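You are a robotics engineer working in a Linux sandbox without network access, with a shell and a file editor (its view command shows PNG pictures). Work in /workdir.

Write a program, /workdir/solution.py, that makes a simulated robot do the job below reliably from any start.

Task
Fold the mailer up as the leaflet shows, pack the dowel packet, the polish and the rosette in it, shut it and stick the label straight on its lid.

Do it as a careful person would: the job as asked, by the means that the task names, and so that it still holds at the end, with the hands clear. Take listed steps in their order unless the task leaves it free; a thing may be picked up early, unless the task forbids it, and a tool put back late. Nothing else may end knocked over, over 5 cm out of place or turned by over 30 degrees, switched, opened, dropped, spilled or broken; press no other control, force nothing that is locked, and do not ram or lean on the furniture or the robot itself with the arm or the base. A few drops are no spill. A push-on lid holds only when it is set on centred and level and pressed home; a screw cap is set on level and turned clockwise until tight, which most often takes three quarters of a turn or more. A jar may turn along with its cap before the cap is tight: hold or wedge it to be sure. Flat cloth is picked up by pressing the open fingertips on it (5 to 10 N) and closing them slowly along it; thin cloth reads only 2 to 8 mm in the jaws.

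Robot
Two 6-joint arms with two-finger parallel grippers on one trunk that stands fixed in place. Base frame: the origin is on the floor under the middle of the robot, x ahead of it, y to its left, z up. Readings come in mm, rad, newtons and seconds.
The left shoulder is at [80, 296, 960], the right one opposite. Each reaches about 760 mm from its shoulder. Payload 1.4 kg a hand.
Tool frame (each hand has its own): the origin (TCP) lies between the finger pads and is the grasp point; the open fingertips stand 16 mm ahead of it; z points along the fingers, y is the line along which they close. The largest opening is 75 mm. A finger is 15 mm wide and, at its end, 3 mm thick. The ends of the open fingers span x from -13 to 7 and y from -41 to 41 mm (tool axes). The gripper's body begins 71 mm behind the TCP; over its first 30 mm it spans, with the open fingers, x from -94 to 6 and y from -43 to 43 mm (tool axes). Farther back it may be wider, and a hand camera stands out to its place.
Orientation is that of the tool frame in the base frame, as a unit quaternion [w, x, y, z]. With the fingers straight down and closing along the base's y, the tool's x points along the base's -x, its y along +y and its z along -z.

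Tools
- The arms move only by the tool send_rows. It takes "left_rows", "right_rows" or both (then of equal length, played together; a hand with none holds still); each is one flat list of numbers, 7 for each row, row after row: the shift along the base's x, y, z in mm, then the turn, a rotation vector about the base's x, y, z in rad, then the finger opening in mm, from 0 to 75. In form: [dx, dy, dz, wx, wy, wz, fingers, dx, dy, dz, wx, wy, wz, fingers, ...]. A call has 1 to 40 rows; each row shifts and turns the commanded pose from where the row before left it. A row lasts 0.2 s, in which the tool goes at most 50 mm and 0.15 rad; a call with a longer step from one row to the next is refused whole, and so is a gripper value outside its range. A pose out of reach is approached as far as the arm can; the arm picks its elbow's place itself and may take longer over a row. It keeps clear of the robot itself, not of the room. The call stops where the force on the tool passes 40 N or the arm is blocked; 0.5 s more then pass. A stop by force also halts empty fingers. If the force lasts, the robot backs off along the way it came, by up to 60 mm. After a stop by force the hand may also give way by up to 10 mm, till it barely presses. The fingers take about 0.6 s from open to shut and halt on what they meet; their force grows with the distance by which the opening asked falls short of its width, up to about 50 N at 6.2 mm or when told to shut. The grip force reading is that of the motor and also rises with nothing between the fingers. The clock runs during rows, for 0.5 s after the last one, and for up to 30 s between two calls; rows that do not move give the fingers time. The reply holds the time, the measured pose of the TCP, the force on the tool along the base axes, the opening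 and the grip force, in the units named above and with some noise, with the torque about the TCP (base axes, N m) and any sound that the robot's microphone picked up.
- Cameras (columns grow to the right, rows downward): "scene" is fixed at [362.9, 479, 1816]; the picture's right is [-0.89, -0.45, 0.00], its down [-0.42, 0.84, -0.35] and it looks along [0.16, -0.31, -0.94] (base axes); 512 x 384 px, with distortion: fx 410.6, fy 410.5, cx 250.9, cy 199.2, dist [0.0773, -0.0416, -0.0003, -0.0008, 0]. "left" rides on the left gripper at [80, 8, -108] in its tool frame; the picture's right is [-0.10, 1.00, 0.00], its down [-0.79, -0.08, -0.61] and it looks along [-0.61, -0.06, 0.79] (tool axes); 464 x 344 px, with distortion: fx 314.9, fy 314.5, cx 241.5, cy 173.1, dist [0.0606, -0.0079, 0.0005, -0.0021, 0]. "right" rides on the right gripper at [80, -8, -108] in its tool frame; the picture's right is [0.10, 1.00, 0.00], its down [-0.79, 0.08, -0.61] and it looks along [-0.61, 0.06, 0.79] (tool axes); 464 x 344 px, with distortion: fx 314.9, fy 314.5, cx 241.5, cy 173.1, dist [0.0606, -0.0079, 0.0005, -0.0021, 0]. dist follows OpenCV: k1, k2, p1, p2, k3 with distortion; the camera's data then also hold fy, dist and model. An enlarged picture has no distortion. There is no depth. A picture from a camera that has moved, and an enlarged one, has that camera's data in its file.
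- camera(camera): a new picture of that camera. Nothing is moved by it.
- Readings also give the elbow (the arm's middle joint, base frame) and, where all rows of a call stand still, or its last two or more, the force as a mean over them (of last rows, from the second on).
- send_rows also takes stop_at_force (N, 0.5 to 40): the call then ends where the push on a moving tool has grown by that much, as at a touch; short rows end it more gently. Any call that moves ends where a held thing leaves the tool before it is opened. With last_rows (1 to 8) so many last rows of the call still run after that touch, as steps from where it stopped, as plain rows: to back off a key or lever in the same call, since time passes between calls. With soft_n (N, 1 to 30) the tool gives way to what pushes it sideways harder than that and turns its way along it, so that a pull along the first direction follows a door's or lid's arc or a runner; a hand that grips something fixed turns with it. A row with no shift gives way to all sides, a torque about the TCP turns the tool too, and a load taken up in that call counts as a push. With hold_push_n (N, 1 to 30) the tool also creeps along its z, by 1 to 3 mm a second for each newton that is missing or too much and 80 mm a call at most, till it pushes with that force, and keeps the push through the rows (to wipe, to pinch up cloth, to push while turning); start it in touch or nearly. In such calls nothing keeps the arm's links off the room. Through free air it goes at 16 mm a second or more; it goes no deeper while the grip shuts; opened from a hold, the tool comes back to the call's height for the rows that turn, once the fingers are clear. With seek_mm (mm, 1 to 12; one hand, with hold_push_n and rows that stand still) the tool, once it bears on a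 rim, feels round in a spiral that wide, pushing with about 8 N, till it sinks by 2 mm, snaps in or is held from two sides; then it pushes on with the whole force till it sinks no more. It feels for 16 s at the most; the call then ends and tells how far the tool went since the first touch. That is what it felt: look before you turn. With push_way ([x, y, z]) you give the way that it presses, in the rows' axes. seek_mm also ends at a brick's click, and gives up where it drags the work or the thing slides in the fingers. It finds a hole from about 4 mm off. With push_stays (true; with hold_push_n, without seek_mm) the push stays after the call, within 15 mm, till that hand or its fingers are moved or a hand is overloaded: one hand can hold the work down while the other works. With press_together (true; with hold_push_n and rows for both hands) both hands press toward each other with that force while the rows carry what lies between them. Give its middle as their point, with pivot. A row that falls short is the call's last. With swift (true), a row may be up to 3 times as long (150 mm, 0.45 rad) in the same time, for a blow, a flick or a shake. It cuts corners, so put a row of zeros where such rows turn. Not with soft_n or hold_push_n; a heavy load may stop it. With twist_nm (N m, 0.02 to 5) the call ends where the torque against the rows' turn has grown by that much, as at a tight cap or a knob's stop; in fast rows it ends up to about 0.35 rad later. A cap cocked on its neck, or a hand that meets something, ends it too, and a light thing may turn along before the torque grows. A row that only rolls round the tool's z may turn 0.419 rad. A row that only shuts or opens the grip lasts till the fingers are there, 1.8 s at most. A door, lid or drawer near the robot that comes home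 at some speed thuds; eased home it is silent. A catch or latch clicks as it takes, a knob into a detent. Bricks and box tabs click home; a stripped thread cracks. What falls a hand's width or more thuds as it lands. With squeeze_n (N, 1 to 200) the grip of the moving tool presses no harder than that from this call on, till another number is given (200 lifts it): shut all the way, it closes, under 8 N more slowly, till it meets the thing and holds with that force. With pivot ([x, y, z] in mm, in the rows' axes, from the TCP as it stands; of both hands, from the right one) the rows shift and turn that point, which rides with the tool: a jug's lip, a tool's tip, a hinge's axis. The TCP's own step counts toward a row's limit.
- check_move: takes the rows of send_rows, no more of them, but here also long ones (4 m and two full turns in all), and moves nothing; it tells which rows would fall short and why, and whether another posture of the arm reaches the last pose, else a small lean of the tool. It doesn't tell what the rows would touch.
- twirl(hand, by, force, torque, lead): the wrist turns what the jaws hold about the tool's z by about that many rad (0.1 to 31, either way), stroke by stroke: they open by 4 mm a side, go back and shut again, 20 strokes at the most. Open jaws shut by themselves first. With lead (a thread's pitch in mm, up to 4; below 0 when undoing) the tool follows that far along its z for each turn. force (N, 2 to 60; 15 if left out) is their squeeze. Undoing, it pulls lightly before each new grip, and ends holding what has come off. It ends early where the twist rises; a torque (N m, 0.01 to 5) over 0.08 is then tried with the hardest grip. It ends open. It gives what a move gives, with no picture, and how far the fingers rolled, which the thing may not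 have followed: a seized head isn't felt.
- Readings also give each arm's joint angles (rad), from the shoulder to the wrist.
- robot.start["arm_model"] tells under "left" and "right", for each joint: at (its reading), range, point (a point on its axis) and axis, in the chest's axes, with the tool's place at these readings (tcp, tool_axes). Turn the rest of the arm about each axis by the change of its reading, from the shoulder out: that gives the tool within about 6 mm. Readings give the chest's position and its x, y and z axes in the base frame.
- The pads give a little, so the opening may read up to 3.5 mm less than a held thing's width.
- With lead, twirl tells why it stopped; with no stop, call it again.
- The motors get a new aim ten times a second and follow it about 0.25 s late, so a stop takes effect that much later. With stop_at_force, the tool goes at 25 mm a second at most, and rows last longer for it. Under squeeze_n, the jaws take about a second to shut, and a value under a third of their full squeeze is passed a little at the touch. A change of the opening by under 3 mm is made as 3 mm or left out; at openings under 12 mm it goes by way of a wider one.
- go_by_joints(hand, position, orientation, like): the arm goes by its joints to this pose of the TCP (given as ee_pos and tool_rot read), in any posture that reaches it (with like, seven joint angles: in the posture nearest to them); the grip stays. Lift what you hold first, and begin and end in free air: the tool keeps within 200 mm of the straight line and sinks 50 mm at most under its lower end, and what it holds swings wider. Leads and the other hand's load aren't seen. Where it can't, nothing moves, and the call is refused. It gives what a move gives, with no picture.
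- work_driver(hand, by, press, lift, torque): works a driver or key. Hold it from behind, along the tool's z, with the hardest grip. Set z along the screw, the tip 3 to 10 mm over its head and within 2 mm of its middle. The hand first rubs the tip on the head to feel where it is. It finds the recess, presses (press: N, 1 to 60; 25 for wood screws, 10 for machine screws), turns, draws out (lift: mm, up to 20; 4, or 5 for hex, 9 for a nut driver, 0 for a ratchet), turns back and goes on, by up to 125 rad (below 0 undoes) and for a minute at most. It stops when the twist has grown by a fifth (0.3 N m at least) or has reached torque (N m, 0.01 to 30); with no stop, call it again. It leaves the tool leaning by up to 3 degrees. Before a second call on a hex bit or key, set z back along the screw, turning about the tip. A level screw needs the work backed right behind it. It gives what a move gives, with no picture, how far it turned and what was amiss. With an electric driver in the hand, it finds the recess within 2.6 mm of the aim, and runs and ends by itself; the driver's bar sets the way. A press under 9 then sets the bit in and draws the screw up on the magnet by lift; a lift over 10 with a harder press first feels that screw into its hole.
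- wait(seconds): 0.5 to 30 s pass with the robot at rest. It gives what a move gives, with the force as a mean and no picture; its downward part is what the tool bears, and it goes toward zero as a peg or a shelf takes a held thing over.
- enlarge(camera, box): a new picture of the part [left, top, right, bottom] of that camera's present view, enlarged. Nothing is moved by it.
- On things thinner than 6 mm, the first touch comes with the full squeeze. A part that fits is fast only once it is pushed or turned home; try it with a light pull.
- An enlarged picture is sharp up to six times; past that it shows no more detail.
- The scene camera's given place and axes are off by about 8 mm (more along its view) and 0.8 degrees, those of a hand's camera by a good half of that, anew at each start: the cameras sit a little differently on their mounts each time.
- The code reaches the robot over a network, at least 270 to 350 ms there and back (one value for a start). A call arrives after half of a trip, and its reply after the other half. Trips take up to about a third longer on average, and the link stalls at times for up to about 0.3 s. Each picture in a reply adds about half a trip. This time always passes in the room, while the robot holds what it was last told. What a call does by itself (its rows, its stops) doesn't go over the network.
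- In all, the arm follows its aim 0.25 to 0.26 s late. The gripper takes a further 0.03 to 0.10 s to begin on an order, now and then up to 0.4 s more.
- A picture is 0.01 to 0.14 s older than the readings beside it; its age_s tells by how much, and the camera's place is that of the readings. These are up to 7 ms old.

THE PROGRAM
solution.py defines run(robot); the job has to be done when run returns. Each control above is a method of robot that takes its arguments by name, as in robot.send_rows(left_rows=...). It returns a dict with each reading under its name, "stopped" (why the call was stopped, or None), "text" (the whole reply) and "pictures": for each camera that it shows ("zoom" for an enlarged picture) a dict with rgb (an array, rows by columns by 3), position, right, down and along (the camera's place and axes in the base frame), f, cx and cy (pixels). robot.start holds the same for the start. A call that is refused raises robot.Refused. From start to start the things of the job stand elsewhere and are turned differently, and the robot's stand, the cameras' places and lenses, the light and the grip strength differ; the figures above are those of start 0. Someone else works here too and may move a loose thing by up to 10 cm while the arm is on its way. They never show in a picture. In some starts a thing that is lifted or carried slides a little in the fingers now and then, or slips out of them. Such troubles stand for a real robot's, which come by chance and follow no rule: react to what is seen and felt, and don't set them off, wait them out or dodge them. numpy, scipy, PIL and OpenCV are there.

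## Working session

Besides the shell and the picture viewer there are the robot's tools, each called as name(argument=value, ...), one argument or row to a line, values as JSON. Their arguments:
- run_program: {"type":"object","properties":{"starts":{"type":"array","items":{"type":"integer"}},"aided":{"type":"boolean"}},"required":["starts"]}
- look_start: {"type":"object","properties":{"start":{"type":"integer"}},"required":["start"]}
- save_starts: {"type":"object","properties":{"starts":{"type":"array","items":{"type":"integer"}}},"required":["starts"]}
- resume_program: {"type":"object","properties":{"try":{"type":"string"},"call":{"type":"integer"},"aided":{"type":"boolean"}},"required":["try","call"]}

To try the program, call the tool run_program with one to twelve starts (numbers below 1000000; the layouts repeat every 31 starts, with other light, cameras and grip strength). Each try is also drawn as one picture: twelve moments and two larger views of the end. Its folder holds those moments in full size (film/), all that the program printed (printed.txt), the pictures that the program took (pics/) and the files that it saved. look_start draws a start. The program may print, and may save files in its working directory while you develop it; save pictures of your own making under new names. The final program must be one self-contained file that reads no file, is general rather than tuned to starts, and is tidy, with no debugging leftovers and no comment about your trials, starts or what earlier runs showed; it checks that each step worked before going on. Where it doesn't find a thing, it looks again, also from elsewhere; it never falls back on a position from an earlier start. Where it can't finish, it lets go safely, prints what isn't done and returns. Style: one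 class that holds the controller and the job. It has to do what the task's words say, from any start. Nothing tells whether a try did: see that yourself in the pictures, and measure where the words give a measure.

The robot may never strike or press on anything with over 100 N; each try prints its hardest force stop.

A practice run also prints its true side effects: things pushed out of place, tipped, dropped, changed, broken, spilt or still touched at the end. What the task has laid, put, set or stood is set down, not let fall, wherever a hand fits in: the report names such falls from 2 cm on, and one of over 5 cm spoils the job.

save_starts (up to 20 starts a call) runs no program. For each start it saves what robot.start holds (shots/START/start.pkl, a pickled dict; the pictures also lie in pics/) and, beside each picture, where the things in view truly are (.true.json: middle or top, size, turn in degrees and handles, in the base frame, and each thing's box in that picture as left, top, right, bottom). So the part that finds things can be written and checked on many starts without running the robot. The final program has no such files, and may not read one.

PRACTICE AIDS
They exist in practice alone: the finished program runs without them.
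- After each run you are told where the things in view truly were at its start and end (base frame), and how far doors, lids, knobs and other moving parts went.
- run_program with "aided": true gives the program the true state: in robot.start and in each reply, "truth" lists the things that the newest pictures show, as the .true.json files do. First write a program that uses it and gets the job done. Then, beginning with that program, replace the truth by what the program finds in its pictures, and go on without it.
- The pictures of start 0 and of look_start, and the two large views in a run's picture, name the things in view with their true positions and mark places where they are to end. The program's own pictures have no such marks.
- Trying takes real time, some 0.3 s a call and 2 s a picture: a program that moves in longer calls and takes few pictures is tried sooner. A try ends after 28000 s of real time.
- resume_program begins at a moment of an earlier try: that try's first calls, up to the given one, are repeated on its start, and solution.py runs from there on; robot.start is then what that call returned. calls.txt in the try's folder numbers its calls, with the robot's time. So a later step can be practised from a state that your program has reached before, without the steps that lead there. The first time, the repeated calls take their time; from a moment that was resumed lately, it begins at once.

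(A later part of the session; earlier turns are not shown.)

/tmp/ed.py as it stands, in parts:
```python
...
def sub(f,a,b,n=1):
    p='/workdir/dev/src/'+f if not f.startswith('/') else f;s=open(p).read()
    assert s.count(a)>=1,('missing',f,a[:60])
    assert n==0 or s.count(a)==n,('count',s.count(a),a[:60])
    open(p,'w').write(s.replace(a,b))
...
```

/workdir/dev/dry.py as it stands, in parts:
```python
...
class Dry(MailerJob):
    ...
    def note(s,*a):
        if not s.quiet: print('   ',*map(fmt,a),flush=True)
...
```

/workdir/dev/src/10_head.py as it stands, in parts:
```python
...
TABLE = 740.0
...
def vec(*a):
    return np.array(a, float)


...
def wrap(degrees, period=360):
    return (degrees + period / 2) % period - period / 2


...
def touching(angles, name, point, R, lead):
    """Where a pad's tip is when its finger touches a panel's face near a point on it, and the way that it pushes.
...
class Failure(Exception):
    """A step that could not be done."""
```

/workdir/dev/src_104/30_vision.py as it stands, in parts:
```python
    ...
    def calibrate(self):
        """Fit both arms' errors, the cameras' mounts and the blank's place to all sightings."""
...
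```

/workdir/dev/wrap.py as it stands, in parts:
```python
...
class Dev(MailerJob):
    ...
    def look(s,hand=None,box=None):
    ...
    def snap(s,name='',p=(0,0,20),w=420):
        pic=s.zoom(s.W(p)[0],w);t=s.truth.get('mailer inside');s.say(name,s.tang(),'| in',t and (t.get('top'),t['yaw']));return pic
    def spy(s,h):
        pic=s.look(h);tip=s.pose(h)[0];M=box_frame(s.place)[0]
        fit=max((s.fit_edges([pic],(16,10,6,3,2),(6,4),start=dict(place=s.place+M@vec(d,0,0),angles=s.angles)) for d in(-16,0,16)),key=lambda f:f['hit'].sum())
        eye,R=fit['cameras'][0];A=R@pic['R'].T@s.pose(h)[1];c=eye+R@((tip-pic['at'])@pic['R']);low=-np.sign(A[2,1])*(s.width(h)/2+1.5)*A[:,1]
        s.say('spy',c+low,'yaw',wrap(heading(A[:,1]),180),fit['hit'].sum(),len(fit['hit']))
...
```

```bash
cd /workdir/dev; cat wrap.py; cat /workdir/solution.py; cat clean.py
```

```text
import pickle,json,sys,os,time,traceback,glob,subprocess
from job import *
del run
def fmt(x):
    if isinstance(x,(np.ndarray,float,np.floating)): return np.round(x,1).tolist()
    return x
LOC={'mailer':(0,0),'mailer back wall':(0,78.2),'mailer front wall':(0,-77.8),'mailer lid':(0,154.4)}
for s_,n_ in((1,'right'),(-1,'left')):
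    for k_,v_ in{'back ear':(112,76.7),'front ear':(112.2,-76.6),'inner wall':(178.8,0),'outer wall':(120,0),'wall top':(149.8,0),'lid wing':(101,155.4)}.items():LOC[f'mailer {n_} {k_}']=(s_*v_[0],v_[1])
def truepose(T):
    T=[t for t in T if t['name'] in LOC and t['centre'][2]<743]
    a=np.array([complex(*LOC[t['name']]) for t in T]);b=np.array([complex(*t['centre'][:2]) for t in T])
    z=((b-b.mean())*np.conj(a-a.mean())).sum();z/=abs(z);o=b.mean()-z*a.mean();return vec(o.real,o.imag,np.degrees(np.angle(z)))
STD={'time','chest position','chest axes'}|{h+'_'+k for h in SIDES for k in('ee_pos','tool_rot','wrist_force','moment','gripper_width','grip_force','joint angles','elbow')}
def short(n): return ''.join(w[0] for w in n.split())
def pname(t): return t['name'][7:].replace('lid wing','wing').replace('lid tuck','tuck').replace('tuck flap','tuck')
def upgrade(s):
    for k,v in dict(away=['right','left'],corrected={h:0*Z for h in SIDES},best=dict(s.angles),tries=Counter(),clicks=0,latched=set(),clamped=None,ajar=False,packed={},carried={},repeats=0).items(): s.__dict__.setdefault(k,v)
    s.angles.setdefault('base',0);s.best.setdefault('base',0)
class Dev(MailerJob):
    def __init__(s,robot,resume=None):
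        f=open('log.txt','w')
        if resume:
            s.__dict__.update(pickle.load(open(glob.glob(f'/workdir/runs/{resume[0]}*/st_{resume[1]}.pkl')[0],'rb')));s.robot=robot
            if s.feeder is None: s.feeder=np.zeros((0,3))
            s.map_room();upgrade(s)
            if 'friction' not in s.__dict__: s.friction={h:FRICTION.copy() for h in SIDES};s.doubt={h:np.diag(DOUBT**2) for h in SIDES}
        else:
            s.n=0;s.truth={};s.fresh=[];super().__init__(robot);s.upd(robot.start)
        s.f=f;s.keep=True
    def upd(s,r):
        if r.get('truth'): s.fresh=[t['name'] for t in r['truth']]
        for t in r.get('truth') or []: s.truth[t['name']]=t
    def say(s,*a): print(f'[{s.n}]',*map(fmt,a),file=s.f,flush=True)
    note=say
    def mark(s,name=''):
        pickle.dump({**{k:v for k,v in s.__dict__.items() if k not in('robot','f','room','quorum')},'clutter':s.clutter.astype(np.float32),'now':{k:v for k,v in s.now.items() if k!='pictures'},'lens':{c:{k:(v if k!='rgb' else np.zeros((*v.shape[:2],0))) for k,v in p.items()} for c,p in s.lens.items()}},open(f'st_{s.n}.pkl','wb'));s.say('MARK',name,'t',s.now['time'],'cpu',round(time.process_time()),time.strftime('%H:%M'))
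    def call(s,name,**k):
        if s.now['time']>getattr(s,'cap',1e9): raise TimeoutError('cap')
        if s.n%10==0 and len(glob.glob('/workdir/dev/dead/*'))>=getattr(s,'quorum',lambda t:99)(s.now['time']): raise TimeoutError('quorum')
        before={h:s.joints(h) for h in SIDES};r=super().call(name,**k);s.n+=1;s.upd(r)
        if name=='send_rows' and getattr(s,'verbose',0):
            for h in SIDES:
                if h+'_rows' in k:
                    D=lambda a:' '.join(f'{v:5.2f}' for v in np.degrees(a));q=s.joints(h);M,o=box_frame(s.place)
                    s.say(h[0],len(k[h+'_rows'])//7,'dq',D(q-before[h]),'| lag',D(s.command[h]-q),'| e',D(s.aim[h]-s.links(h)),'| w',D(s.friction[h]),(s.pose(h)[0]-s.goal(h)[0])@M)
        if r.get('stopped'): s.say('STOPPED',r['stopped'])
        for l in r['text'].split('\n'):
            if name=='send_rows' and l.split(':')[0] not in STD and 'joints allow' not in l and 'mean force' not in l and 'stops so far' not in l and 'stopped in' not in l: s.say('TEXT',l[:300])
        return r
    def force(s,h): return np.array(s.now[h+"_wrist_force"],float)
    def look(s,hand=None,box=None):
        pic=super().look(hand,box)
        if s.keep:
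            name=f"p{s.n:04d}{(hand or 's')[0]}"
            cv2.imwrite(name+'.png',pic['rgb'][:,:,::-1])
            d={k:v for k,v in pic.items() if k not in('rgb','warmth','light','hidden')}
            d.update(hidden=cv2.imencode('.png',pic['hidden'])[1],truth={n:s.truth[n] for n in s.fresh},place=s.place,angles=dict(s.angles),poses={h:(*s.pose(h),s.width(h),s.links(h)) for h in SIDES})
            pickle.dump(d,open(name+'.pic','wb'))
        return pic
    def tang(s):
        return ' '.join(short(pname(t))+'='+str(int(t['now'])) for t in s.truth.values() if t.get('now') and t['name'] in s.fresh)
    def take_truth(s):
        for t in s.truth.values():
            if 'now' in t and pname(t) in s.angles and t['name'] in s.fresh: s.angles[pname(t)]=float(t['now'])
    def st(s,h,tag=''):
        p,R=s.pose(h);g,G=s.goal(h);M,o=box_frame(s.place)
        s.say(tag,h[0],'tipM',(p-o)@M,'err',(p-g)@M,'rerr',np.degrees(np.linalg.norm(log(R@G.T))),'F',s.force(h)@M,'g',s.width(h))
    def tq(s,h,tag=''):
        q=s.joints(h);p,R,pts,ax=s.forward(h,q);J=np.vstack([cross(ax,p-pts).T/1000,ax.T]);t=-J.T@np.r_[s.force(h),s.now[h+'_moment']];lag=s.command[h]-q
        s.say(tag,h[0],'lag',np.degrees(lag),'tq',np.round(t,2).tolist(),'K',(t/lag).round().tolist(),'F',s.force(h))
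    def W(s,p,R=None,g=None,F=None):
        M,o=box_frame(s.place)
        return (None if p is None else o+M@vec(*p),None if R is None else M@R,g,None if F is None else M@vec(*F))
    def snap(s,name='',p=(0,0,20),w=420):
        pic=s.zoom(s.W(p)[0],w);t=s.truth.get('mailer inside');s.say(name,s.tang(),'| in',t and (t.get('top'),t['yaw']));return pic
    def spy(s,h):
        pic=s.look(h);tip=s.pose(h)[0];M=box_frame(s.place)[0]
        fit=max((s.fit_edges([pic],(16,10,6,3,2),(6,4),start=dict(place=s.place+M@vec(d,0,0),angles=s.angles)) for d in(-16,0,16)),key=lambda f:f['hit'].sum())
        eye,R=fit['cameras'][0];A=R@pic['R'].T@s.pose(h)[1];c=eye+R@((tip-pic['at'])@pic['R']);low=-np.sign(A[2,1])*(s.width(h)/2+1.5)*A[:,1]
        s.say('spy',c+low,'yaw',wrap(heading(A[:,1]),180),fit['hit'].sum(),len(fit['hit']))
    def closeup(s,h):
        if getattr(s,'peeking',1): s.look(h,(170,110,310,215))
    def where(s,e): return [f.name for f in traceback.extract_tb(e.__traceback__)][1:]
    def go_on(s,first,last=99,cap=1e9,most=9):
        s.cap=s.now['time']+cap;s.most=most
        try:
            for name,step in list(s.steps().items())[first:last]:
                s.persist(step);s.mark('STEP '+name)
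            s.park(*SIDES)
        except Exception:
            s.say(traceback.format_exc());open(f'/workdir/dev/dead/{os.getpid()}_{time.time()}','w')
            try: s.cap=1e9;s.quorum=lambda t:99;s.look()
            except Exception: pass
    def begin(s,name):
        super().begin(name)
        if name in getattr(s,'stop_before',()): raise TimeoutError('stop before '+name)
        if s.tries[name]>getattr(s,'most',9): raise TimeoutError('tries '+name)
        s.watching=name in getattr(s,'watched',())
    def watch(s):
        if getattr(s,'watching',0): s.peek('')
    def peek(s,tag='peek'):
        if getattr(s,'peeking',1): s.snap(tag,w=520,p=(0,30,30))
    def check(s,*outcomes):
        t=time.process_time();s.inspect(*outcomes);s.say('seen',s.place,' '.join(f'{short(n)}={a:.0f}' for n,a in s.angles.items() if abs(a)>.5),'| true',s.tang(),s.tplace(),round(time.process_time()-t,1))
        if s.truth.get('mailer lid',{}).get('now',0)>65 and not s.packed: raise TimeoutError('lid overbent')
    def tplace(s):
        t=s.truth.get('mailer inside');m=s.truth.get('mailer');return t and (t.get('top') or t.get('centre'),t['yaw']),m and (m['centre'],m['yaw'])
def loadpic(f):
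    d=pickle.load(open(f[:-4]+'.pic','rb'));d['rgb']=cv2.imread(f[:-4]+'.png')[:,:,::-1].copy();d['hidden']=cv2.imdecode(d['hidden'],0)
    rgb=cv2.GaussianBlur(d['rgb'].astype(np.float32),(0,0),.7);d['warmth']=1.25*rgb[...,0]-rgb[...,2];d['light']=100*np.log(rgb.mean(2)+20)
    return d
def loadstate(run,n):
    s=Dev.__new__(Dev);s.__dict__.update(pickle.load(open(glob.glob(f'/workdir/runs/{run}*/st_{n}.pkl')[0],'rb')));s.f=sys.stdout;upgrade(s);s.map_room();return s

import os
os.environ['OMP_NUM_THREADS']=os.environ['OPENBLAS_NUM_THREADS']='1'
import sys
sys.path.insert(0,'/workdir/dev')
from wrap import *
def run(robot):
    b=Dev(robot);b.quorum=lambda t:6 if t<900 else 9 if t<1800 else 11 if t<2700 else 99
    b.watched=("fold the tuck","lean the lid back")
    b.go_on(0,cap=5400,most=6)
"""job.py -> final.py without the development hooks"""
import ast,re,sys
src=open('/workdir/dev/job.py').read();tree=ast.parse(src);L=src.split('\n');drop=set()
for n in ast.walk(tree):
    if isinstance(n,ast.Expr) and isinstance(n.value,ast.Call) and isinstance(f:=n.value.func,ast.Attribute) and getattr(f.value,'id','')=='self' and f.attr in('note','st','peek','watch','closeup','spy','mark'):
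        drop|=set(range(n.lineno-1,n.end_lineno))
out='\n'.join(l for i,l in enumerate(L) if i not in drop).replace('self.check(','self.inspect(')
for a,b in [('self.note("sight", self.sight(pic), self.place)','self.sight(pic)')]: assert a not in src
open('/workdir/dev/final.py','w').write(out)
tree=ast.parse(out)
# unused names
for fn in ast.walk(tree):
    if isinstance(fn,ast.FunctionDef):
        st={n.id for n in ast.walk(fn) if isinstance(n,ast.Name) and isinstance(n.ctx,ast.Store)}|{a.arg for a in fn.args.args}
        ld={n.id for n in ast.walk(fn) if isinstance(n,ast.Name) and isinstance(n.ctx,ast.Load)}
        if u:=st-ld-{'_'}: print('unused in',fn.name,u)
        if len(re.findall(r'\b'+fn.name+r'\b',out))<2: print('never called',fn.name)
top=[t.id for n in tree.body if isinstance(n,ast.Assign) for x in n.targets for t in ast.walk(x) if isinstance(t,ast.Name)]+[(a.asname or a.name) for n in tree.body if isinstance(n,(ast.Import,ast.ImportFrom)) for a in n.names]
print('unused globals',[t for t in top if len(re.findall(r'\b'+t+r'\b',out))<2])
attrs={n.attr for n in ast.walk(tree) if isinstance(n,ast.Attribute) and getattr(n.value,'id','')=='self'}
stored={n.attr for n in ast.walk(tree) if isinstance(n,ast.Attribute) and getattr(n.value,'id','')=='self' and isinstance(n.ctx,ast.Store)}|{n.name for n in ast.walk(tree) if isinstance(n,ast.FunctionDef)}
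loaded={n.attr for n in ast.walk(tree) if isinstance(n,ast.Attribute) and isinstance(n.ctx,ast.Load)}
print('undefined attrs',attrs-stored,'never read',{a for a in attrs if a not in loaded})
keys={k.arg for n in ast.walk(tree) if isinstance(n,ast.Call) and getattr(n.func,'id','')=='dict' for k in n.keywords if k.arg}
print('keys never read',[k for k in keys if f'"{k}"' not in out])
print(len(out.split('\n')),'lines; longest',max(map(len,out.split('\n'))),[i+1 for i,l in enumerate(out.split('\n')) if len(l)>140])
```

```bash
cd /workdir/dev; cat src/80_job.py
```

```text
    # ---------------------------------------------------------------- the job

    def look_round(self):
        """Find the things that are still to be packed, and all else that is in the way."""
        self.park(*SIDES)
        pic = self.look()
        if self.label is None:
            self.note_label(self.find_label(pic))
        self.things.update({name: thing for name, thing in self.find_things(pic).items() if name not in self.packed})
        self.find_clutter(pic)

    def get_ready(self):
        """Find all things, and calibrate both arms and all cameras on the flat blank."""
        self.park(*SIDES)
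        self.sightings, self.fix = [], {hand: ARM_USUAL.copy() for hand in SIDES}
        self.place = self.find_blank(self.look(), self.angles)
        if self.place is None:
            raise Failure("the blank cannot be found")
        M, origin = box_frame(self.place)
        pic = self.zoom(origin + M @ BALANCE, 640)
        self.place = self.fit_edges([pic], (20, 14, 9, 6, 3, 2), (15, 5))["place"]
        self.sight(pic)
        self.find_table(self.look())
        self.look_round()
        for hand in SIDES:
            self.survey(hand)
            self.park(hand)
            self.check_unmoved()
        self.label = None
        self.find_table(self.look())
        self.look_round()
        self.check()

    def next_folds(self, angles, best):
        """The folds that may come next: their names, their works, their actions, and what should or may come of them."""
        def end_height(name):
            face, reach, *_ = ROWS[name]
            return placed(angles, face, (PANELS[name]["hinge"] + reach * PANELS[name]["out"]) * [1, 1, 0])[2]

        def swing(name, top):
            action = self.sweep if name == "front wall" and self.tries["raise the front wall"] % 2 else self.swing
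            return fold(f"raise the {name}", partial(self.swing_work, angles, name, top), action, {name: sprung(top)})

        def side_fold(side):
            outer, bend = f"{side} outer wall", bend_of(angles, side)
            if bend >= 55:
                return fold(f"roll the {outer}", partial(self.roll_work, angles, side), self.roll,
                            {**side_wall(side, 89, 179), "back wall": 87}, side_wall(side, 48, 115))
            gap = np.clip(15 - 2 * self.tries[f"lift the {outer}"] + 5 * self.tries[f"crease the {outer}"], 7, 19)
            if end_height(outer) < gap and angles[outer] < 45:
                return fold(f"lift the {outer}", partial(self.lift_work, angles, outer), self.scoop, {outer: 12})
            return fold(f"crease the {outer}", partial(self.crease_work, angles, side), self.crease,
                        side_wall(side, 18, 73), side_wall(side, 48, 20))

        if end_height("back wall") < 12:
            return [fold("lift the lid", partial(self.lift_work, angles, "back wall"), self.scoop, {"back wall": 0, "lid": 7})]
        if best["front wall"] < max(16 - 2.5 * self.tries["tip up the blank"], 7) and angles["back wall"] < 30:
            return [fold("tip up the blank", partial(self.tip_work, angles), self.swing, {"front wall": 30}, {"back wall": 20})]
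        if best["back wall"] < 25:
            return [fold("pull up the back wall", partial(self.tug_work, angles), self.tug, {"back wall": 35})]
        if best["back wall"] < 77:
            return [swing("back wall", 158)]
        if best["front wall"] < 78:
            return [swing("front wall", 166)]
        sides = [side for side in SIDES if not locked(angles, side)]
        ears = [fold(f"turn in the {ear}", partial(self.ear_work, angles, ear), self.swing, {ear: 92, PANELS[ear]["parent"]: 68})
                for side in sides for ear in row_and_ears(side)[1:]
                if angles[ear] < 72 and (angles[f"{side} outer wall"] < 35 or bend_of(angles, side) < 55)]
        straight = [side for side in sides if bend_of(angles, side) < 55]
        walls = [fold(name, partial(self.upright_work, angles, wall), self.swing, {wall: 82})
                 for wall, least in (("back wall", 73), ("front wall", 76 if straight else 83)) for name in [f"set the {wall} upright"]
                 if angles[wall] < least - 2 * self.tries[name] and len(sides) == 2]
        wings = [fold(f"bend the {wing} back", partial(self.unbend_work, angles, wing), self.tug, {wing: 5}, {wing: angles[wing] / 2})
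                 for side in sides for wing in [f"{side} wing"] if angles[wing] > 25 + 5 * self.tries[f"bend the {wing} back"]]
        failed = sum(self.tries[f"crease the {side} outer wall"] for side in straight)
        lean, leeway = partial(fold, "lean the lid back", partial(self.lean_work, angles), self.swing), self.tries["lean the lid back"]
        if len(sides) == 1 and angles["back wall"] + angles["lid"] > 95.5 + 1.5 * leeway:
            walls.append(lean({"lid": 3}))
        elif len(sides) == 2 and straight and angles["back wall"] > self.upright(angles) + max(2.5 - 3 * failed, 0) + 2 * leeway:
            walls.append(lean({"back wall": self.upright(angles) - 2}))
        seats = [fold(name, partial(self.seat_work, angles, side), self.dab, {}) for side in SIDES.keys() - self.latched
                 for name in [f"seat the {side} wall"] if angles is self.angles and self.clicks < 2 and self.tries[name] < 2]
        return wings or ears or walls or [side_fold(side) for side in straight or sides] or seats

    def next_flaps(self, angles, best):
        """The folds that may come next on the lid. Only the spring of its tuck holds it shut, so that is bent sparingly."""
        lowered, home = angles["lid"] + angles["back wall"] - 90, {"lid": 90, "tuck": 90, "back wall": 90}
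        if lowered > 60:
            again = self.tries["press the lid home"] < (3 if self.ajar or lowered < 84 else 1)
            return [fold("press the lid home", partial(self.home_work, angles), self.press_home, home)] * (
                again and angles is self.angles)
        if angles["tuck"] < 56 - 2 * self.tries["fold the tuck"] and min(angles[wing] for wing in LID_FLAPS[1:]) < 30:
            top = 122 + 4 * self.tries["fold the tuck"]
            return [fold("fold the tuck", partial(self.tuck_work, angles, top), self.sweep, {"tuck": 64})]
        wings = [fold(f"fold the {wing}", partial(self.wing_work, angles, wing), self.sweep, {wing: 92})
                 for wing in LID_FLAPS[1:] if angles[wing] < 84 - 2 * self.tries[f"fold the {wing}"]]
        return wings or [fold("put the tuck in", partial(self.enter_work, angles), self.enter, home, {"lid": 33, "tuck": 62})]

    def relocate(self, works):
        """Slide the mailer to where the first of these pieces of work can be done, and as many more as can be."""
        self.tries["slide"] += 1
        self.look_round()
        places, costs, first_leg = self.routes()
        target = self.best_place(works, places, costs)
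        if target is None:
            raise Failure("there is no place at which the hands reach the mailer")
        merit = self.merit(works, target, -np.inf)
        for legs in range(1, 7):
            leg = first_leg(distance(places, target).argmin())
            self.note("target", target, merit, leg and (leg[0], len(leg[2]), leg[2][-1].round().tolist(), leg[1]["tip"].round().tolist()))
            if leg is None:
                return
            self.slide(*leg)
            self.check()
            if distance(self.place, target) < 30 or self.merit(works, self.place, merit - 7 * legs) > merit - 7 * legs:
                return
            places, costs, first_leg = self.routes()

    def outlook(self, next_folds, count=6):
        """The works of the folds ahead, if each comes out as it should."""
        angles, best, works = self.angles, self.best, []
        while len(works) < count and (folds := next_folds(angles, best)):
            works.append(folds[0][1]())
            angles = {**angles, **folds[0][3][0]}
            best = {name: max(best[name], angle) for name, angle in angles.items()}
        return works

    def fold_once(self, next_folds):
        """Make one of the next folds, or slide the mailer to where that can be done; tells whether any was left."""
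        self.best = {name: max(self.best[name], angle) for name, angle in self.angles.items()}
        folds = next_folds(self.angles, self.best)
        for name, lay_out, action, outcomes in folds:
            work = lay_out()
            for options in filter(None, (work, work["holds"])):
                options["cost"] += min(self.tries[name], 2) * self.rng.uniform(-2, 2, len(options["cost"]))
            plan = self.choose(work, self.place)
            self.note("fold", name, plan and plan["score"])
            if plan and plan["score"] > -6 - 8 * self.tries["slide"]:
                self.begin(name)
                self.carry_out(plan, action)
                self.mark("done")
                self.check(*outcomes)
                self.mark(name)
                return True
        if folds:
            self.relocate(self.outlook(next_folds))
            self.mark("relocated")
        return bool(folds)

    def fold_tray(self):
        """A blank that rocks on its back wall's crease only looks as if its front wall had been raised."""
        self.angles["front wall"] *= self.tries["tip up the blank"] > 0
        return self.fold_once(self.next_folds)

    def shut_once(self):
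        """With its tuck folded the mailer is hard to slide, so it first goes to where the whole lid can be worked on."""
        if not self.tries["fold the tuck"] and not self.tries["slide"]:
            works = self.outlook(self.next_flaps)
            if grips := self.label and self.label_grips():
                shut = {**self.angles, **dict.fromkeys(("back wall", "lid", *LID_FLAPS), 90)}
                works.append(dict(self.label_work(shut, grips), weight=0.12))
            if not all((plan := self.choose(work, self.place)) and plan["score"] > 4 for work in works):
                self.relocate(works)
                self.mark("relocated")
        return self.fold_once(self.next_flaps)

    def begin(self, name):
        """Count a try at something, and give up what never comes out right."""
        self.repeats = self.tries[name]
        self.tries[name] += 1
        self.tries["slide"] = 0
        if self.tries[name] > 9:
            raise Failure(f"it does not work to {name}")

    def search(self, hand, find, near):
        """What a function finds in a hand's pictures: first where it is thought to be, then all over the table."""
        spots = [vec(self.edge + x, y, TABLE) for x, y in ((120, -330), (320, -330), (320, -110), (120, -110), (220, 110))]
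        for spot in spots if near is None else [near, near, *spots]:
            q, _, Rs = self.views(hand, spot, 15, (220, 320))
            if len(q):
                self.travel(hand, q[np.argmin(4 * Rs[:, 2, 2] + np.abs(q - self.aim[hand]).max(1))], 75)
                if found := find(self.look(hand)):
                    return found
        return None

    def locate(self, name):
        """Find a thing on the table from above, and then more exactly with the right hand's camera; tells whether it is there."""
        self.look_round()
        self.note("from above", name, name in self.things and (self.things[name]["middle"].round(1), self.things[name]["yaw"], self.things[name]["match"]))
        found = self.search("right", lambda pic: self.find_things(pic).get(name), self.things.get(name, {}).get("middle"))
        self.note("from near", name, found and (found["middle"].round(1), found["yaw"], found["match"]), self.truth.get(name))
        if found:
            self.things[name] = found
            self.map_room()
        return bool(found)

    def tray_view(self):
        """The colours inside the tray, seen from above."""
        self.park(*SIDES)
        M, origin = box_frame(self.place)
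        pic = self.zoom(origin, 560)
        tone = np.log(cv2.GaussianBlur(pic["rgb"].astype(np.float32), (0, 0), 1.5) + 12)
        return np.transpose([sample(tone[..., channel], project(origin + TRAY @ M.T, pic)) for channel in range(3)])

    def trace_lost(self, name, before):
        """A thing that has left the fingers early lies on the table or, if the view of it has changed, in the tray."""
        change = self.tray_view() - before
        change = np.linalg.norm(change - np.median(change, 0), axis=1)
        self.look_round()
        self.note("lost", name, name in self.things, 100 * (change > 0.2).mean())
        if name not in self.things and (change > 0.2).mean() > 0.03:
            top = TRAY[change > 0.7 * np.percentile(change, 97)]
            self.packed[name] = np.r_[top, top - 12 * Z]

    def pack(self, name):
        """One try at packing a thing, or at setting it where it is easier to take; tells whether it is still to be packed."""
        if name in self.packed:
            return False
        before = self.tray_view()
        if not self.locate(name):
            raise Failure(f"the {name} cannot be found")
        work, spot = self.pack_work(self.angles, name), self.things[name]["middle"]
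        plan = work and self.choose(work, self.place)
        self.note("pack", name, plan and (plan["score"], plan["settings"]))
        if work and not plan:
            others = (self.pack_work(self.angles, other) for other in self.things if other != name)
            self.relocate([work, *filter(None, others)])
            self.mark("relocated")
            return True
        hand, grip, spot, there = ("right", plan["settings"][5], spot, plan["settings"][5]) if plan else self.better_spot(name)
        self.note("take", hand, grip, spot, there)
        self.begin(f"pack the {name}")
        if self.fetch(hand, name, grip):
            del self.things[name]
            self.map_room()
            try:
                if plan:
                    self.set_down(name, plan)
            finally:
                if name not in self.packed and self.holding(hand, name):
                    self.put_down(hand, spot, there)
            self.check()
            if name not in self.packed:
                self.trace_lost(name, before)
            self.mark("packed")
        return name not in self.packed

    def take_label(self):
        """One try at taking the label off its feeder, once the lid is within reach; tells whether it is still there."""
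        self.look_round()
        if self.label:
            self.note_label(self.find_label(self.zoom(self.label[0], 330)))
        else:
            self.note_label(self.search("right", self.find_label, None))
        if not self.label:
            raise Failure("the label cannot be found")
        work = self.label_work(self.angles, self.label_grips())
        plan = self.choose(work, self.place)
        if plan is None:
            self.relocate([work, self.dab_work(self.angles, LABEL_SPOT)])
            return True
        hand, grip = plan["hand"], plan["settings"][2]
        self.note("label", hand, plan["settings"], plan["score"], self.label, self.truth.get("label"))
        self.begin("take the label")
        self.note_label(self.search(hand, self.find_label, self.label[0]))
        self.note("near", self.label)
        if self.peel(hand, grip):
            self.carried = {hand: grip}
        return not self.carried

    def lay_label(self):
        """One try at laying the label on the lid; tells whether it is still held."""
        if not self.carried:
            return False
        (hand, grip), = self.carried.items()
        work = self.label_work(self.angles, [(0, hand, grip)])
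        plan = self.choose(work, self.place)
        if plan is None:
            self.relocate([work])
        else:
            self.lay(plan)
        return bool(self.carried)

    def label_on_lid(self):
        """The label's middle in the box's frame, and how far it is from straight."""
        self.check()
        M, origin = box_frame(self.place)
        found = self.find_label(self.zoom(origin + M @ LABEL_SPOT, 330), LABEL_SPOT[2])
        found = found or self.search("right", partial(self.find_label, height=LABEL_SPOT[2]), origin + M @ LABEL_SPOT)
        self.note("on lid", found and ((found[0] - origin) @ M, wrap(found[1] - self.place[2], 90)), self.truth.get("label"))
        if not found or (np.abs((found[0] - origin) @ M)[:2] > (70, 25)).any():
            raise Failure("the label is not on the lid")
        return (found[0] - origin) @ M, wrap(found[1] - self.place[2], 90)

    def press_label(self):
        """One try at pressing the label on; tells whether that is still to be done."""
        work = self.dab_work(self.angles, self.label_on_lid()[0])
        plan = self.choose(work, self.place)
        if plan is None:
            self.relocate([work])
            return True
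        self.carry_out(plan, self.dab)
        if abs(skew := self.label_on_lid()[1]) > 5:
            print(f"Not done: the label sits {abs(skew):.0f} degrees askew.")
        return False

    def persist(self, step):
        """Repeat a step while something is left of it; after a failure, take stock and try again."""
        failure, failures = None, 0
        while failures < 6:
            try:
                if failure and step != self.get_ready:
                    self.check()
                if self.tries["slide"] > 6:
                    raise Failure("the mailer cannot be slid to where the hands reach it")
                if not step():
                    return
                failure = None
            except Failure as error:
                failure, failures = error, failures + 1
                self.note("FAILURE", error, self.where(error))
        raise failure

    def steps(self):
        return {"find the blank": self.get_ready, "fold up the tray": self.fold_tray,
                **{f"pack the {name}": partial(self.pack, name) for name in THINGS},
                "shut the mailer": self.shut_once, "take the label": self.take_label,
                "lay it on the lid": self.lay_label, "press it on": self.press_label}

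    def run(self):
        steps = self.steps()
        try:
            for name in list(steps):
                self.persist(steps[name])
                del steps[name]
                self.mark("STEP " + name)
        except Failure as failure:
            print(f"Not done: {', '.join(steps)}, because {failure}.")
        if self.ajar:
            print("Not done: the lid does not go all the way home.")
        for hand in self.away[::-1]:
            try:
                self.park(hand)
            except Failure as failure:
                print(f"Not done: clear the {hand} hand away, because {failure}.")


def run(robot):
    MailerJob(robot).run()
```

```bash
cd /workdir/dev; sed -n 120,132p src/40_find.py; grep -n "gap=gap" src/*.py dry.py; sed -n '/def survey/,/^    def /p' src/30_vision.py; sed -n 2015,2019p final.py; grep -n "self.spy\|self.peek\|self.watch\|self.closeup" src/*.py; sed -n 255,275p src/20_arm.py; sed -n '/def call/,/^    def /p' src/20_arm.py; grep -n '"gap"\|\.gap\|hue"\|white"' *.py | grep -v "^job\|^final" | head
```

```text
            hue = np.degrees(np.arctan2(yellow[coloured].mean(), red[coloured].mean()))
            white = (inside & (light > 0.8) & (red + yellow < 0.35)).sum() / inside.sum()
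            name = "polish" if hue < 25 else "dowel packet" if hue > 66 or white > 0.15 else "rosette"
            for yaw in range(0, 180, 3) if THINGS[name][1] else [0]:
                points = block(middle, THINGS[name], yaw)
                model = hull(project(points, pic))
                shared = cv2.intersectConvexConvex(seen, model)[0]
                match = shared / (cv2.contourArea(seen) + cv2.contourArea(model) - shared)
                if match > found.get(name, {}).get("match", 0.6):
                    found[name] = dict(match=match, middle=middle, yaw=yaw, points=points, hue=hue, white=white)
        return found

    def find_clutter(self, pic):
src/50_plan.py:17:                    cost=cost - max(cost.min() - 5, 0), holds=holds and self.clear_of(holds, cards), unheld=0, weight=1, gap=gap)
    def survey(self, hand, count=10):
        """Photograph the flat blank from varied postures of this hand, and calibrate."""
        M, origin = box_frame(self.place)
        rim = np.concatenate([panel["rim"][::3] for panel in PANELS.values()]) @ M.T + origin
        for far in (400, 460, 520, 600):
            q, eyes, Rs = self.views(hand, origin + M @ BALANCE, 90, (far - 170, far), 12000)
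            seen = self.in_view(hand, rim, eyes, Rs) & (np.linalg.norm(rim - eyes[:, None], axis=-1) < far + 80)
            shares = seen.mean(1) * (Rs[:, 2, 2] < -0.6)
            k = np.flatnonzero(shares > 0.3)[:8 * count]
            if len(k) >= 4 * count:
                break
        self.note("views", hand, far, len(k))
        if len(k) < count:
            raise Failure(f"the {hand} camera cannot see the blank")
        q, scale, chosen = q[k], vec(2, 2, 1, 1, 1, 0.6), [np.argmax(shares[k])]
        while len(chosen) < count:
            chosen.append(np.argmax(cdist(q * scale, q[chosen] * scale).min(1)))
        pics, good = [], 0
        while chosen:
            nearest = min(chosen, key=lambda i: np.abs(q[i] - self.aim[hand]).max()) if pics else chosen[0]
            chosen.remove(nearest)
            self.travel(hand, q[nearest], 75)
            pics.append(self.look(hand))
            good += self.sight(pics[-1])
            if len(pics) in (1, 3):
                self.calibrate()
        self.find_apexes(hand, pics)
        cost = self.calibrate()
        self.note("survey", hand, good, cost, hand in self.apex)
        if good < count / 2:
            raise Failure(f"the {hand} camera does not make out the blank")
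            R, way = pusher(Y, tilt, lean, flip), []
            for angle in np.linspace(rest, top, 9):
                tip, normal = touching({**angles, "tuck": angle}, "tuck", vec(across, np.interp(angle - rest, (0, 30), (237, 241.5)), 0), R, 0)
                way.append(stop(tip, R, 0, {"tuck": angle}, normal * spring("tuck", rest, angle) / 25))
            outside = way[0]["tip"] - 10 * unit(way[0]["force"])
src/70_do.py:64:                self.watch()
src/70_do.py:77:        self.peek()
src/70_do.py:84:        self.watch()
src/70_do.py:87:        self.watch()
src/70_do.py:92:                self.watch()
src/70_do.py:93:            self.peek()
src/70_do.py:113:                self.watch()
src/70_do.py:121:        self.peek()
src/70_do.py:138:        self.peek()
src/70_do.py:160:            self.peek()
src/70_do.py:185:            self.peek()
src/70_do.py:212:            self.peek()
src/70_do.py:220:        self.peek()
src/70_do.py:271:        self.peek()
src/70_do.py:300:        self.peek()
src/70_do.py:305:            self.peek()
src/70_do.py:311:            self.peek()
src/70_do.py:355:            self.spy(hand)
        (p, R), (goal, axes) = self.pose(hand), self.goal(hand)
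        return np.linalg.norm(np.r_[p - goal, 50 * log(R @ axes.T)])

    def settle(self, hand, before, exact):
        """Correct a move till the tips are within so many mm of their goal; if they are held up, take that back."""
        friction, doubt, shift = self.friction[hand], self.doubt[hand].copy(), 0
        for again in (True, True, True, False):
            command = self.command[hand]
            self.learn_friction(hand, before)
            before, shift = self.joints(hand), shift + command - self.command[hand]
            if self.error(hand) < (exact if again else exact + 3):
                return True
            if not again:
                self.friction[hand], self.doubt[hand], self.command[hand] = friction, doubt, self.command[hand] + shift
            if not self.play(hand, self.track(hand, [(self.aim[hand], self.grip[hand], None)])):
                break
        self.note("NOT SETTLED", hand, self.error(hand))
        return False

    def map_room(self, without=None):
        """Work out how far each place over the table is from all that stands on it, but for the mailer."""
    def call(self, name, **args):
        try:
            reply = getattr(self.robot, name)(**args)
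        except self.robot.Refused as refusal:
            self.aim = {hand: self.links(hand) for hand in SIDES}
            raise Failure(f"the robot refused a call ({refusal})") from None
        if "left_ee_pos" in reply:
            self.now = reply
            self.clicks += "click" in reply["text"]
        return reply

    def play(self, hand, plan, **options):
off.py:27:        G=np.stack([b.gaps(balls[:,i],c,place,touch=TOUCH) for i,c in enumerate(w['cards'])],1)
```

```bash
cd /workdir/dev; cat > /tmp/p1.py <<'EOF'
import sys; sys.path.insert(0,'/workdir/dev')
from ed import *
sub('40_find.py',', points=points, hue=hue, white=white)',', points=points)',1)
sub('30_vision.py','''        cost = self.calibrate()
        self.note("survey", hand, good, cost, hand in self.apex)''','''        self.calibrate()
        self.note("survey", hand, good, hand in self.apex)''',1)
sub('50_plan.py',', unheld=0, weight=1, gap=gap)',', unheld=0, weight=1)',1)
sub('60_fold.py','''                tip, normal = touching({**angles, "tuck": angle}, "tuck", vec(across, np.interp(angle - rest, (0, 30), (237, 241.5)), 0), R, 0)
''','''                spot = vec(across, np.interp(angle - rest, (0, 30), (237, 241.5)), 0)
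                tip, normal = touching({**angles, "tuck": angle}, "tuck", spot, R, 0)
''',1)
sub('80_job.py','''        """Count a try at something, and give up what never comes out right."""
        self.repeats = self.tries[name]
        self.tries[name] += 1
        self.tries["slide"] = 0
        if self.tries[name] > 9:
            raise Failure(f"it does not work to {name}")
''','''        """Count a try at something, and give up what never comes out right: the sooner, the later it is."""
        self.repeats = self.tries[name]
        self.tries[name] += 1
        self.tries["slide"] = 0
        if self.tries[name] > (9 if self.now["time"] < PATIENCE else 4):
            raise Failure(f"it does not work to {name}")
        print(f"{self.now['time']:.0f} s: {name}" + " again" * bool(self.repeats))
''',1)
sub('80_job.py','''            except Failure as error:
                failure, failures = error, failures + 1
''','''            except (Failure, ValueError, IndexError) as error:
                failure, failures = Failure(error), failures + 1
                print(f"Setback: {error}.")
''',1)
EOF
python3 /tmp/p1.py; sed -n 1,60p src/10_head.py; sed -n 1,20p src/50_plan.py; sed -n 345,360p src/70_do.py
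```

```text
"""Fold a mailer from its flat blank, pack three things in it, shut it and label it.

Units are mm, N and degrees; joint angles are in rad. Poses are those of the true fingertips. The box's own frame
has its origin under the middle of the base, x to the right of the box, y toward the lid and z up.
"""
import re
from collections import Counter
from functools import partial
from itertools import product, repeat

import cv2
import numpy as np
from scipy.ndimage import distance_transform_edt, map_coordinates, uniform_filter1d
from scipy.optimize import least_squares
from scipy.sparse import csr_matrix
from scipy.sparse.csgraph import dijkstra
from scipy.spatial import cKDTree
from scipy.spatial.distance import cdist
from scipy.spatial.transform import Rotation

TABLE = 740.0
CARD = 3.0
X, Y, Z = np.eye(3)
MIDDLE = np.array([450.0, 150.0, TABLE])

# How far ahead the robot's stand reaches: for its hands, for raised card, and for flat card, which fits under its plate.
STAND = (182.0, 150.0, 110.0)
# Balls that cover that plate, as the cameras see it.
PLATE = np.array([(x, y, 845, 32) for x in (138, 100, 55, 10) for y in range(-400, 401, 25)], float)
SIDES = {"left": -1, "right": 1}
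OTHER = {"left": "right", "right": "left"}
JOINTS = [0, 1, 3, 4, 5, 6]
TIP = np.array([-1.0, 0.0, 16.0])
DOWN = np.diag([-1.0, 1.0, -1.0])
FRICTION = np.radians([0.36, 1.45, 0.95, 0.85, 0.9, 0.78])
# Spread of the commanded pose (shift, turn) and of the joints' friction: at first, and what each move adds.
DOUBT = np.r_[[3.0] * 3, [0.008] * 3, 0.25 * FRICTION]
DRIFT = np.r_[[0.25] * 3, [0.0004] * 3, 0.015 * FRICTION]
DEADBAND = np.radians([0.05, 0.05, 0.07, 0.1, 0.1, 0.3])
PLAY = np.radians([0.2, 0.08, 0.05, 0.06, 0.1, 0.09])
STIFFNESS = np.array([80e3, 80e3, 80e3, 11e3, 11e3, 11e3])
# An arm counts as blocked if its command lies much farther off than this.
MOST_LAG = 134.0
# Spread of an arm's errors: joint zeros, foot shift and tilt, camera shift and turn, sag, link lengths.
ARM_ERRORS = np.r_[0.015, 0.03, 0.03, 0.04, 0.04, 0.05, [10.0] * 3, 0.006, 0.012, 0.005, [4.5] * 3, [0.007] * 3,
                   0.002, 0.002, 0.01, [3.0] * 4]
ARM_USUAL = np.r_[np.zeros(10), -0.022, np.zeros(10), -5, 0, -2, -3]

# Balls that cover a hand, from the fingertips back: x, y, z from the tips, the finger they ride on, radius.
HAND = np.array([(x, s * y, z, s, r) for x, y, z, r in
                 [(0, 1, -5, 6), (-1, 2, -17, 7), (-13, 2, -20, 7), (-4, 5, -38, 10), (-24, 5, -40, 10),
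                  (-7, 9, -60, 13), (-30, 9, -60, 13), (-50, 9, -66, 13),
                  (-10, 12, -80, 15), (-44, 12, -80, 15), (-78, 12, -82, 15)] for s in (-1, 1)]
                + [(x, y, -101, 0, 17) for x in (-9, -44, -78) for y in (-40, -14, 14, 40)]
                + [(-44, 0, -140, 0, 36), (-44, 0, -182, 0, 38), (8, 0, -135, 0, 14), (35, 0, -133, 0, 13),
                   (58, 0, -130, 0, 13), (84, 0, -127, 0, 26)], float)
# Points along the four edges of a finger, from the tip of its pad.
FINGER = np.array([(x, y, -back) for back in np.arange(0, 56, 1.5)
                   for x in (7, -7 - 0.75 * back) for y in (0, np.interp(back, (0, 2, 28, 58), (1.5, 3, 7, 19)))])
# Balls along the links: link, part of its length, offset toward the wrist's motor, radius.

    # ---------------------------------------------------------------- planning

    def lay_out(self, angles, creases, script, choices, *holds):
        """All ways to work on some creases, one for each (drawback, settings), and all holds for the other hand.

        Ways in which the fingers come near card that these creases do not carry count as worse."""
        ways = [script(*settings) for _, *settings in choices]
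        cards = [card_points({**angles, **s["folds"]}) for s in ways[0]]
        work = {key: np.array([[s[key] for s in way] for way in ways], float) for key in ("tip", "R", "opening", "force")}
        gap, carried = np.full(len(ways), 7.0), np.any([RIDES[name] for name in creases], 0)[SOURCE]
        for i, card in enumerate(cards):
            card = cKDTree(card[~carried & (card[:, 2] > 2 * CARD)])
            gap = np.minimum(gap, finger_gap(card, *(work[key][:, i] for key in ("tip", "R", "opening"))))
        cost = [choice[0] for choice in choices] + (7 - gap) ** 2
        return dict(work, settings=choices, ways=ways, cards=[cKDTree(card) for card in cards], hands=dict.fromkeys(SIDES, True),
                    cost=cost - max(cost.min() - 5, 0), holds=holds and self.clear_of(holds, cards), unheld=0, weight=1)

    @staticmethod
    def presses(areas, height=CARD, count=12000):
        out = np.sign(tip[0]) * X
        start = tip - 9 * out + (0, 2, -2, 4, -4)[self.tries["slot"] % 5] * Y + CARD * Z
        start += self.touch_down(hand, start, 3)
        hop = (4.5 - 1.5 * (self.tries["slot"] % 3)) * out - 0.7 * limited(self.tip(hand) - start, 4)
        self.tries["slot"] += 1
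        self.move(hand, self.at(start + 4 * Z), self.at(start + hop + 3 * Z), step=4, exact=1.2)
        for ahead in (0, 7, 14, 22, 31, 40):
            there = start + hop + ahead * out
            self.move(hand, self.at(there, force=(ahead > 0) * 0.5 * out - 1.8 * Z), self.at(there, force=-3 * Z), step=2, rest=1)
            self.st(hand, "rubbed")
            self.spy(hand)
            if start[2] - self.tip(hand)[2] > 1.7:
                self.tries["slot"] = 0
                return True
        return False
```

```bash
cd /workdir/dev; cat > /tmp/p1.py <<'EOF'
import sys; sys.path.insert(0,'/workdir/dev')
from ed import *
sub('10_head.py','''MIDDLE = np.array([450.0, 150.0, TABLE])
''','''MIDDLE = np.array([450.0, 150.0, TABLE])
# After so many seconds, what does not work is given up sooner.
PATIENCE = 4500
''',1)
EOF
python3 /tmp/p1.py
python3 - <<'EOF'
s=open('/workdir/dev/wrap.py').read()
s=s.replace("    def spy(s,h):\n","    def spy(s,h):\n        if not s.repeats: return\n")
s=s.replace("if getattr(s,'peeking',1): s.look(h,(170,110,310,215))","if getattr(s,'peeking',1) and s.repeats: s.look(h,(170,110,310,215))")
s=s.replace("if getattr(s,'peeking',1): s.snap(tag","if getattr(s,'peeking',1) and s.repeats: s.snap(tag")
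open('/workdir/dev/wrap.py','w').write(s)
EOF
grep -n "repeats" wrap.py src/*.py | cut -c1-170; sh build.sh; python3 clean.py; cat dry.py | head -60
```

```text
wrap.py:18:    for k,v in dict(away=['right','left'],corrected={h:0*Z for h in SIDES},best=dict(s.angles),tries=Counter(),clicks=0,latched=set(),clamped=None,ajar=False,p
wrap.py:78:        if not s.repeats: return
wrap.py:84:        if getattr(s,'peeking',1) and s.repeats: s.look(h,(170,110,310,215))
wrap.py:104:        if getattr(s,'peeking',1) and s.repeats: s.snap(tag,w=520,p=(0,30,30))
src/20_arm.py:14:        self.best, self.tries, self.repeats, self.clicks = dict(self.angles), Counter(), 0, 0
src/70_do.py:179:        for press in np.roll((6, 8.5, 4), self.repeats):
src/80_job.py:170:        self.repeats = self.tries[name]
src/80_job.py:175:        print(f"{self.now['time']:.0f} s: {name}" + " again" * bool(self.repeats))
never called __init__
unused in outline {'self'}
unused in next_flaps {'best'}
unused globals []
undefined attrs set() never read set()
keys never read ['squeeze_n']
2866 lines; longest 140 []
"""kinematic dry run"""
from off import *
class Dry(MailerJob):
    def __init__(s,b,quiet=True):
        s.__dict__.update(b.__dict__);s.__dict__.pop('note',0);s.quiet=quiet;s.rows=0;s.legs=0;s.w={h:0. for h in SIDES};s.lines=[]
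    def note(s,*a):
        if not s.quiet: print('   ',*map(fmt,a),flush=True)
    say=note
    def mark(s,a=''):s.marked=a
    def st(s,*a):pass
    def watch(s):pass
    def closeup(s,*a):pass
    def peek(s,*a):pass
    def joints(s,h): return s.aim[h] if h in s.aim else super().joints(h)
    def links(s,h): return s.joints(h)
    def width(s,h): return 13.4 if 16<s.grip[h]<19 else max(s.grip[h],2.)
    def play(s,h,p,**k):
        s.grip[h]=p[-1][1];s.command[h]=p[-1][0];s.rows+=len(p)+5
        return True
    def learn_friction(s,*a):pass
    def look(s,*a):return dict(at=1e3*Z)
    def zoom(s,*a):pass
    def tray_view(s):return 0*TRAY
    def refine(s,*a):pass
    def spy(s,h):pass
    def find_slot(s,h,tip):
        s.move(h,s.at(tip));return True
    def locate(s,*a):return True
    def look_round(s):pass
    def check_unmoved(s):pass
    def search(s,h,find,near):
        return MailerJob.search(s,h,lambda p:1,near) and s.label
    def find_things(s,p):return {k:{"match":1,**v} for k,v in s.things.items()}
    def find_label(s,*a):return None
    def held_label(s,*a):return ()
    def label_on_lid(s):s.check();return LABEL_SPOT,0
    def where(s,e): return [f.name for f in traceback.extract_tb(e.__traceback__)][1:]
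    def wedged(s,h,p,f):return p,f["tuck"]
    def holding(s,h,n):return s.grip[h]<1
    def put_down(s,h,spot,g):
        super().put_down(h,spot,g);n=[n for n in THINGS if n not in s.things and n not in s.packed][0];s.things[n]=dict(middle=spot+9*Z,yaw=0.,points=block(spot,THINGS[n],0.));s.map_room()
    truth={}
    def check(s,*a):
        s.park(*SIDES);s.angles={**s.angles,**(a[0] if a else {})}
    def slide(s,*a): s.legs+=1;super().slide(*a)
    def carry_out(s,plan,action):
        s.lines.append(f"{plan['hand'][0]} {plan['score']:.0f}");super().carry_out(plan,action)
def dump(b,tag):
    if getattr(b,'tag',None) is not None:
        os.makedirs('/workdir/dev/drystates',exist_ok=True);pickle.dump({k:v for k,v in b.__dict__.items() if k not in('robot','f','room','note')},open(f'/workdir/dev/drystates/{b.tag}_{tag}.pkl','wb'))
def drystate(name,quiet=False):
    s=Dry.__new__(Dry);s.__dict__.update(pickle.load(open(f'/workdir/dev/drystates/{name}.pkl','rb')));s.map_room();s.quiet=quiet;s.tag=None;return s
def whole(b,first=1,last=99):
    t=time.time()
    try:
        for name,step in list(b.steps().items())[first:last]:
            more=True
            while more:
                legs=b.legs;n=len(b.lines);b.marked=''
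                more=step()
```

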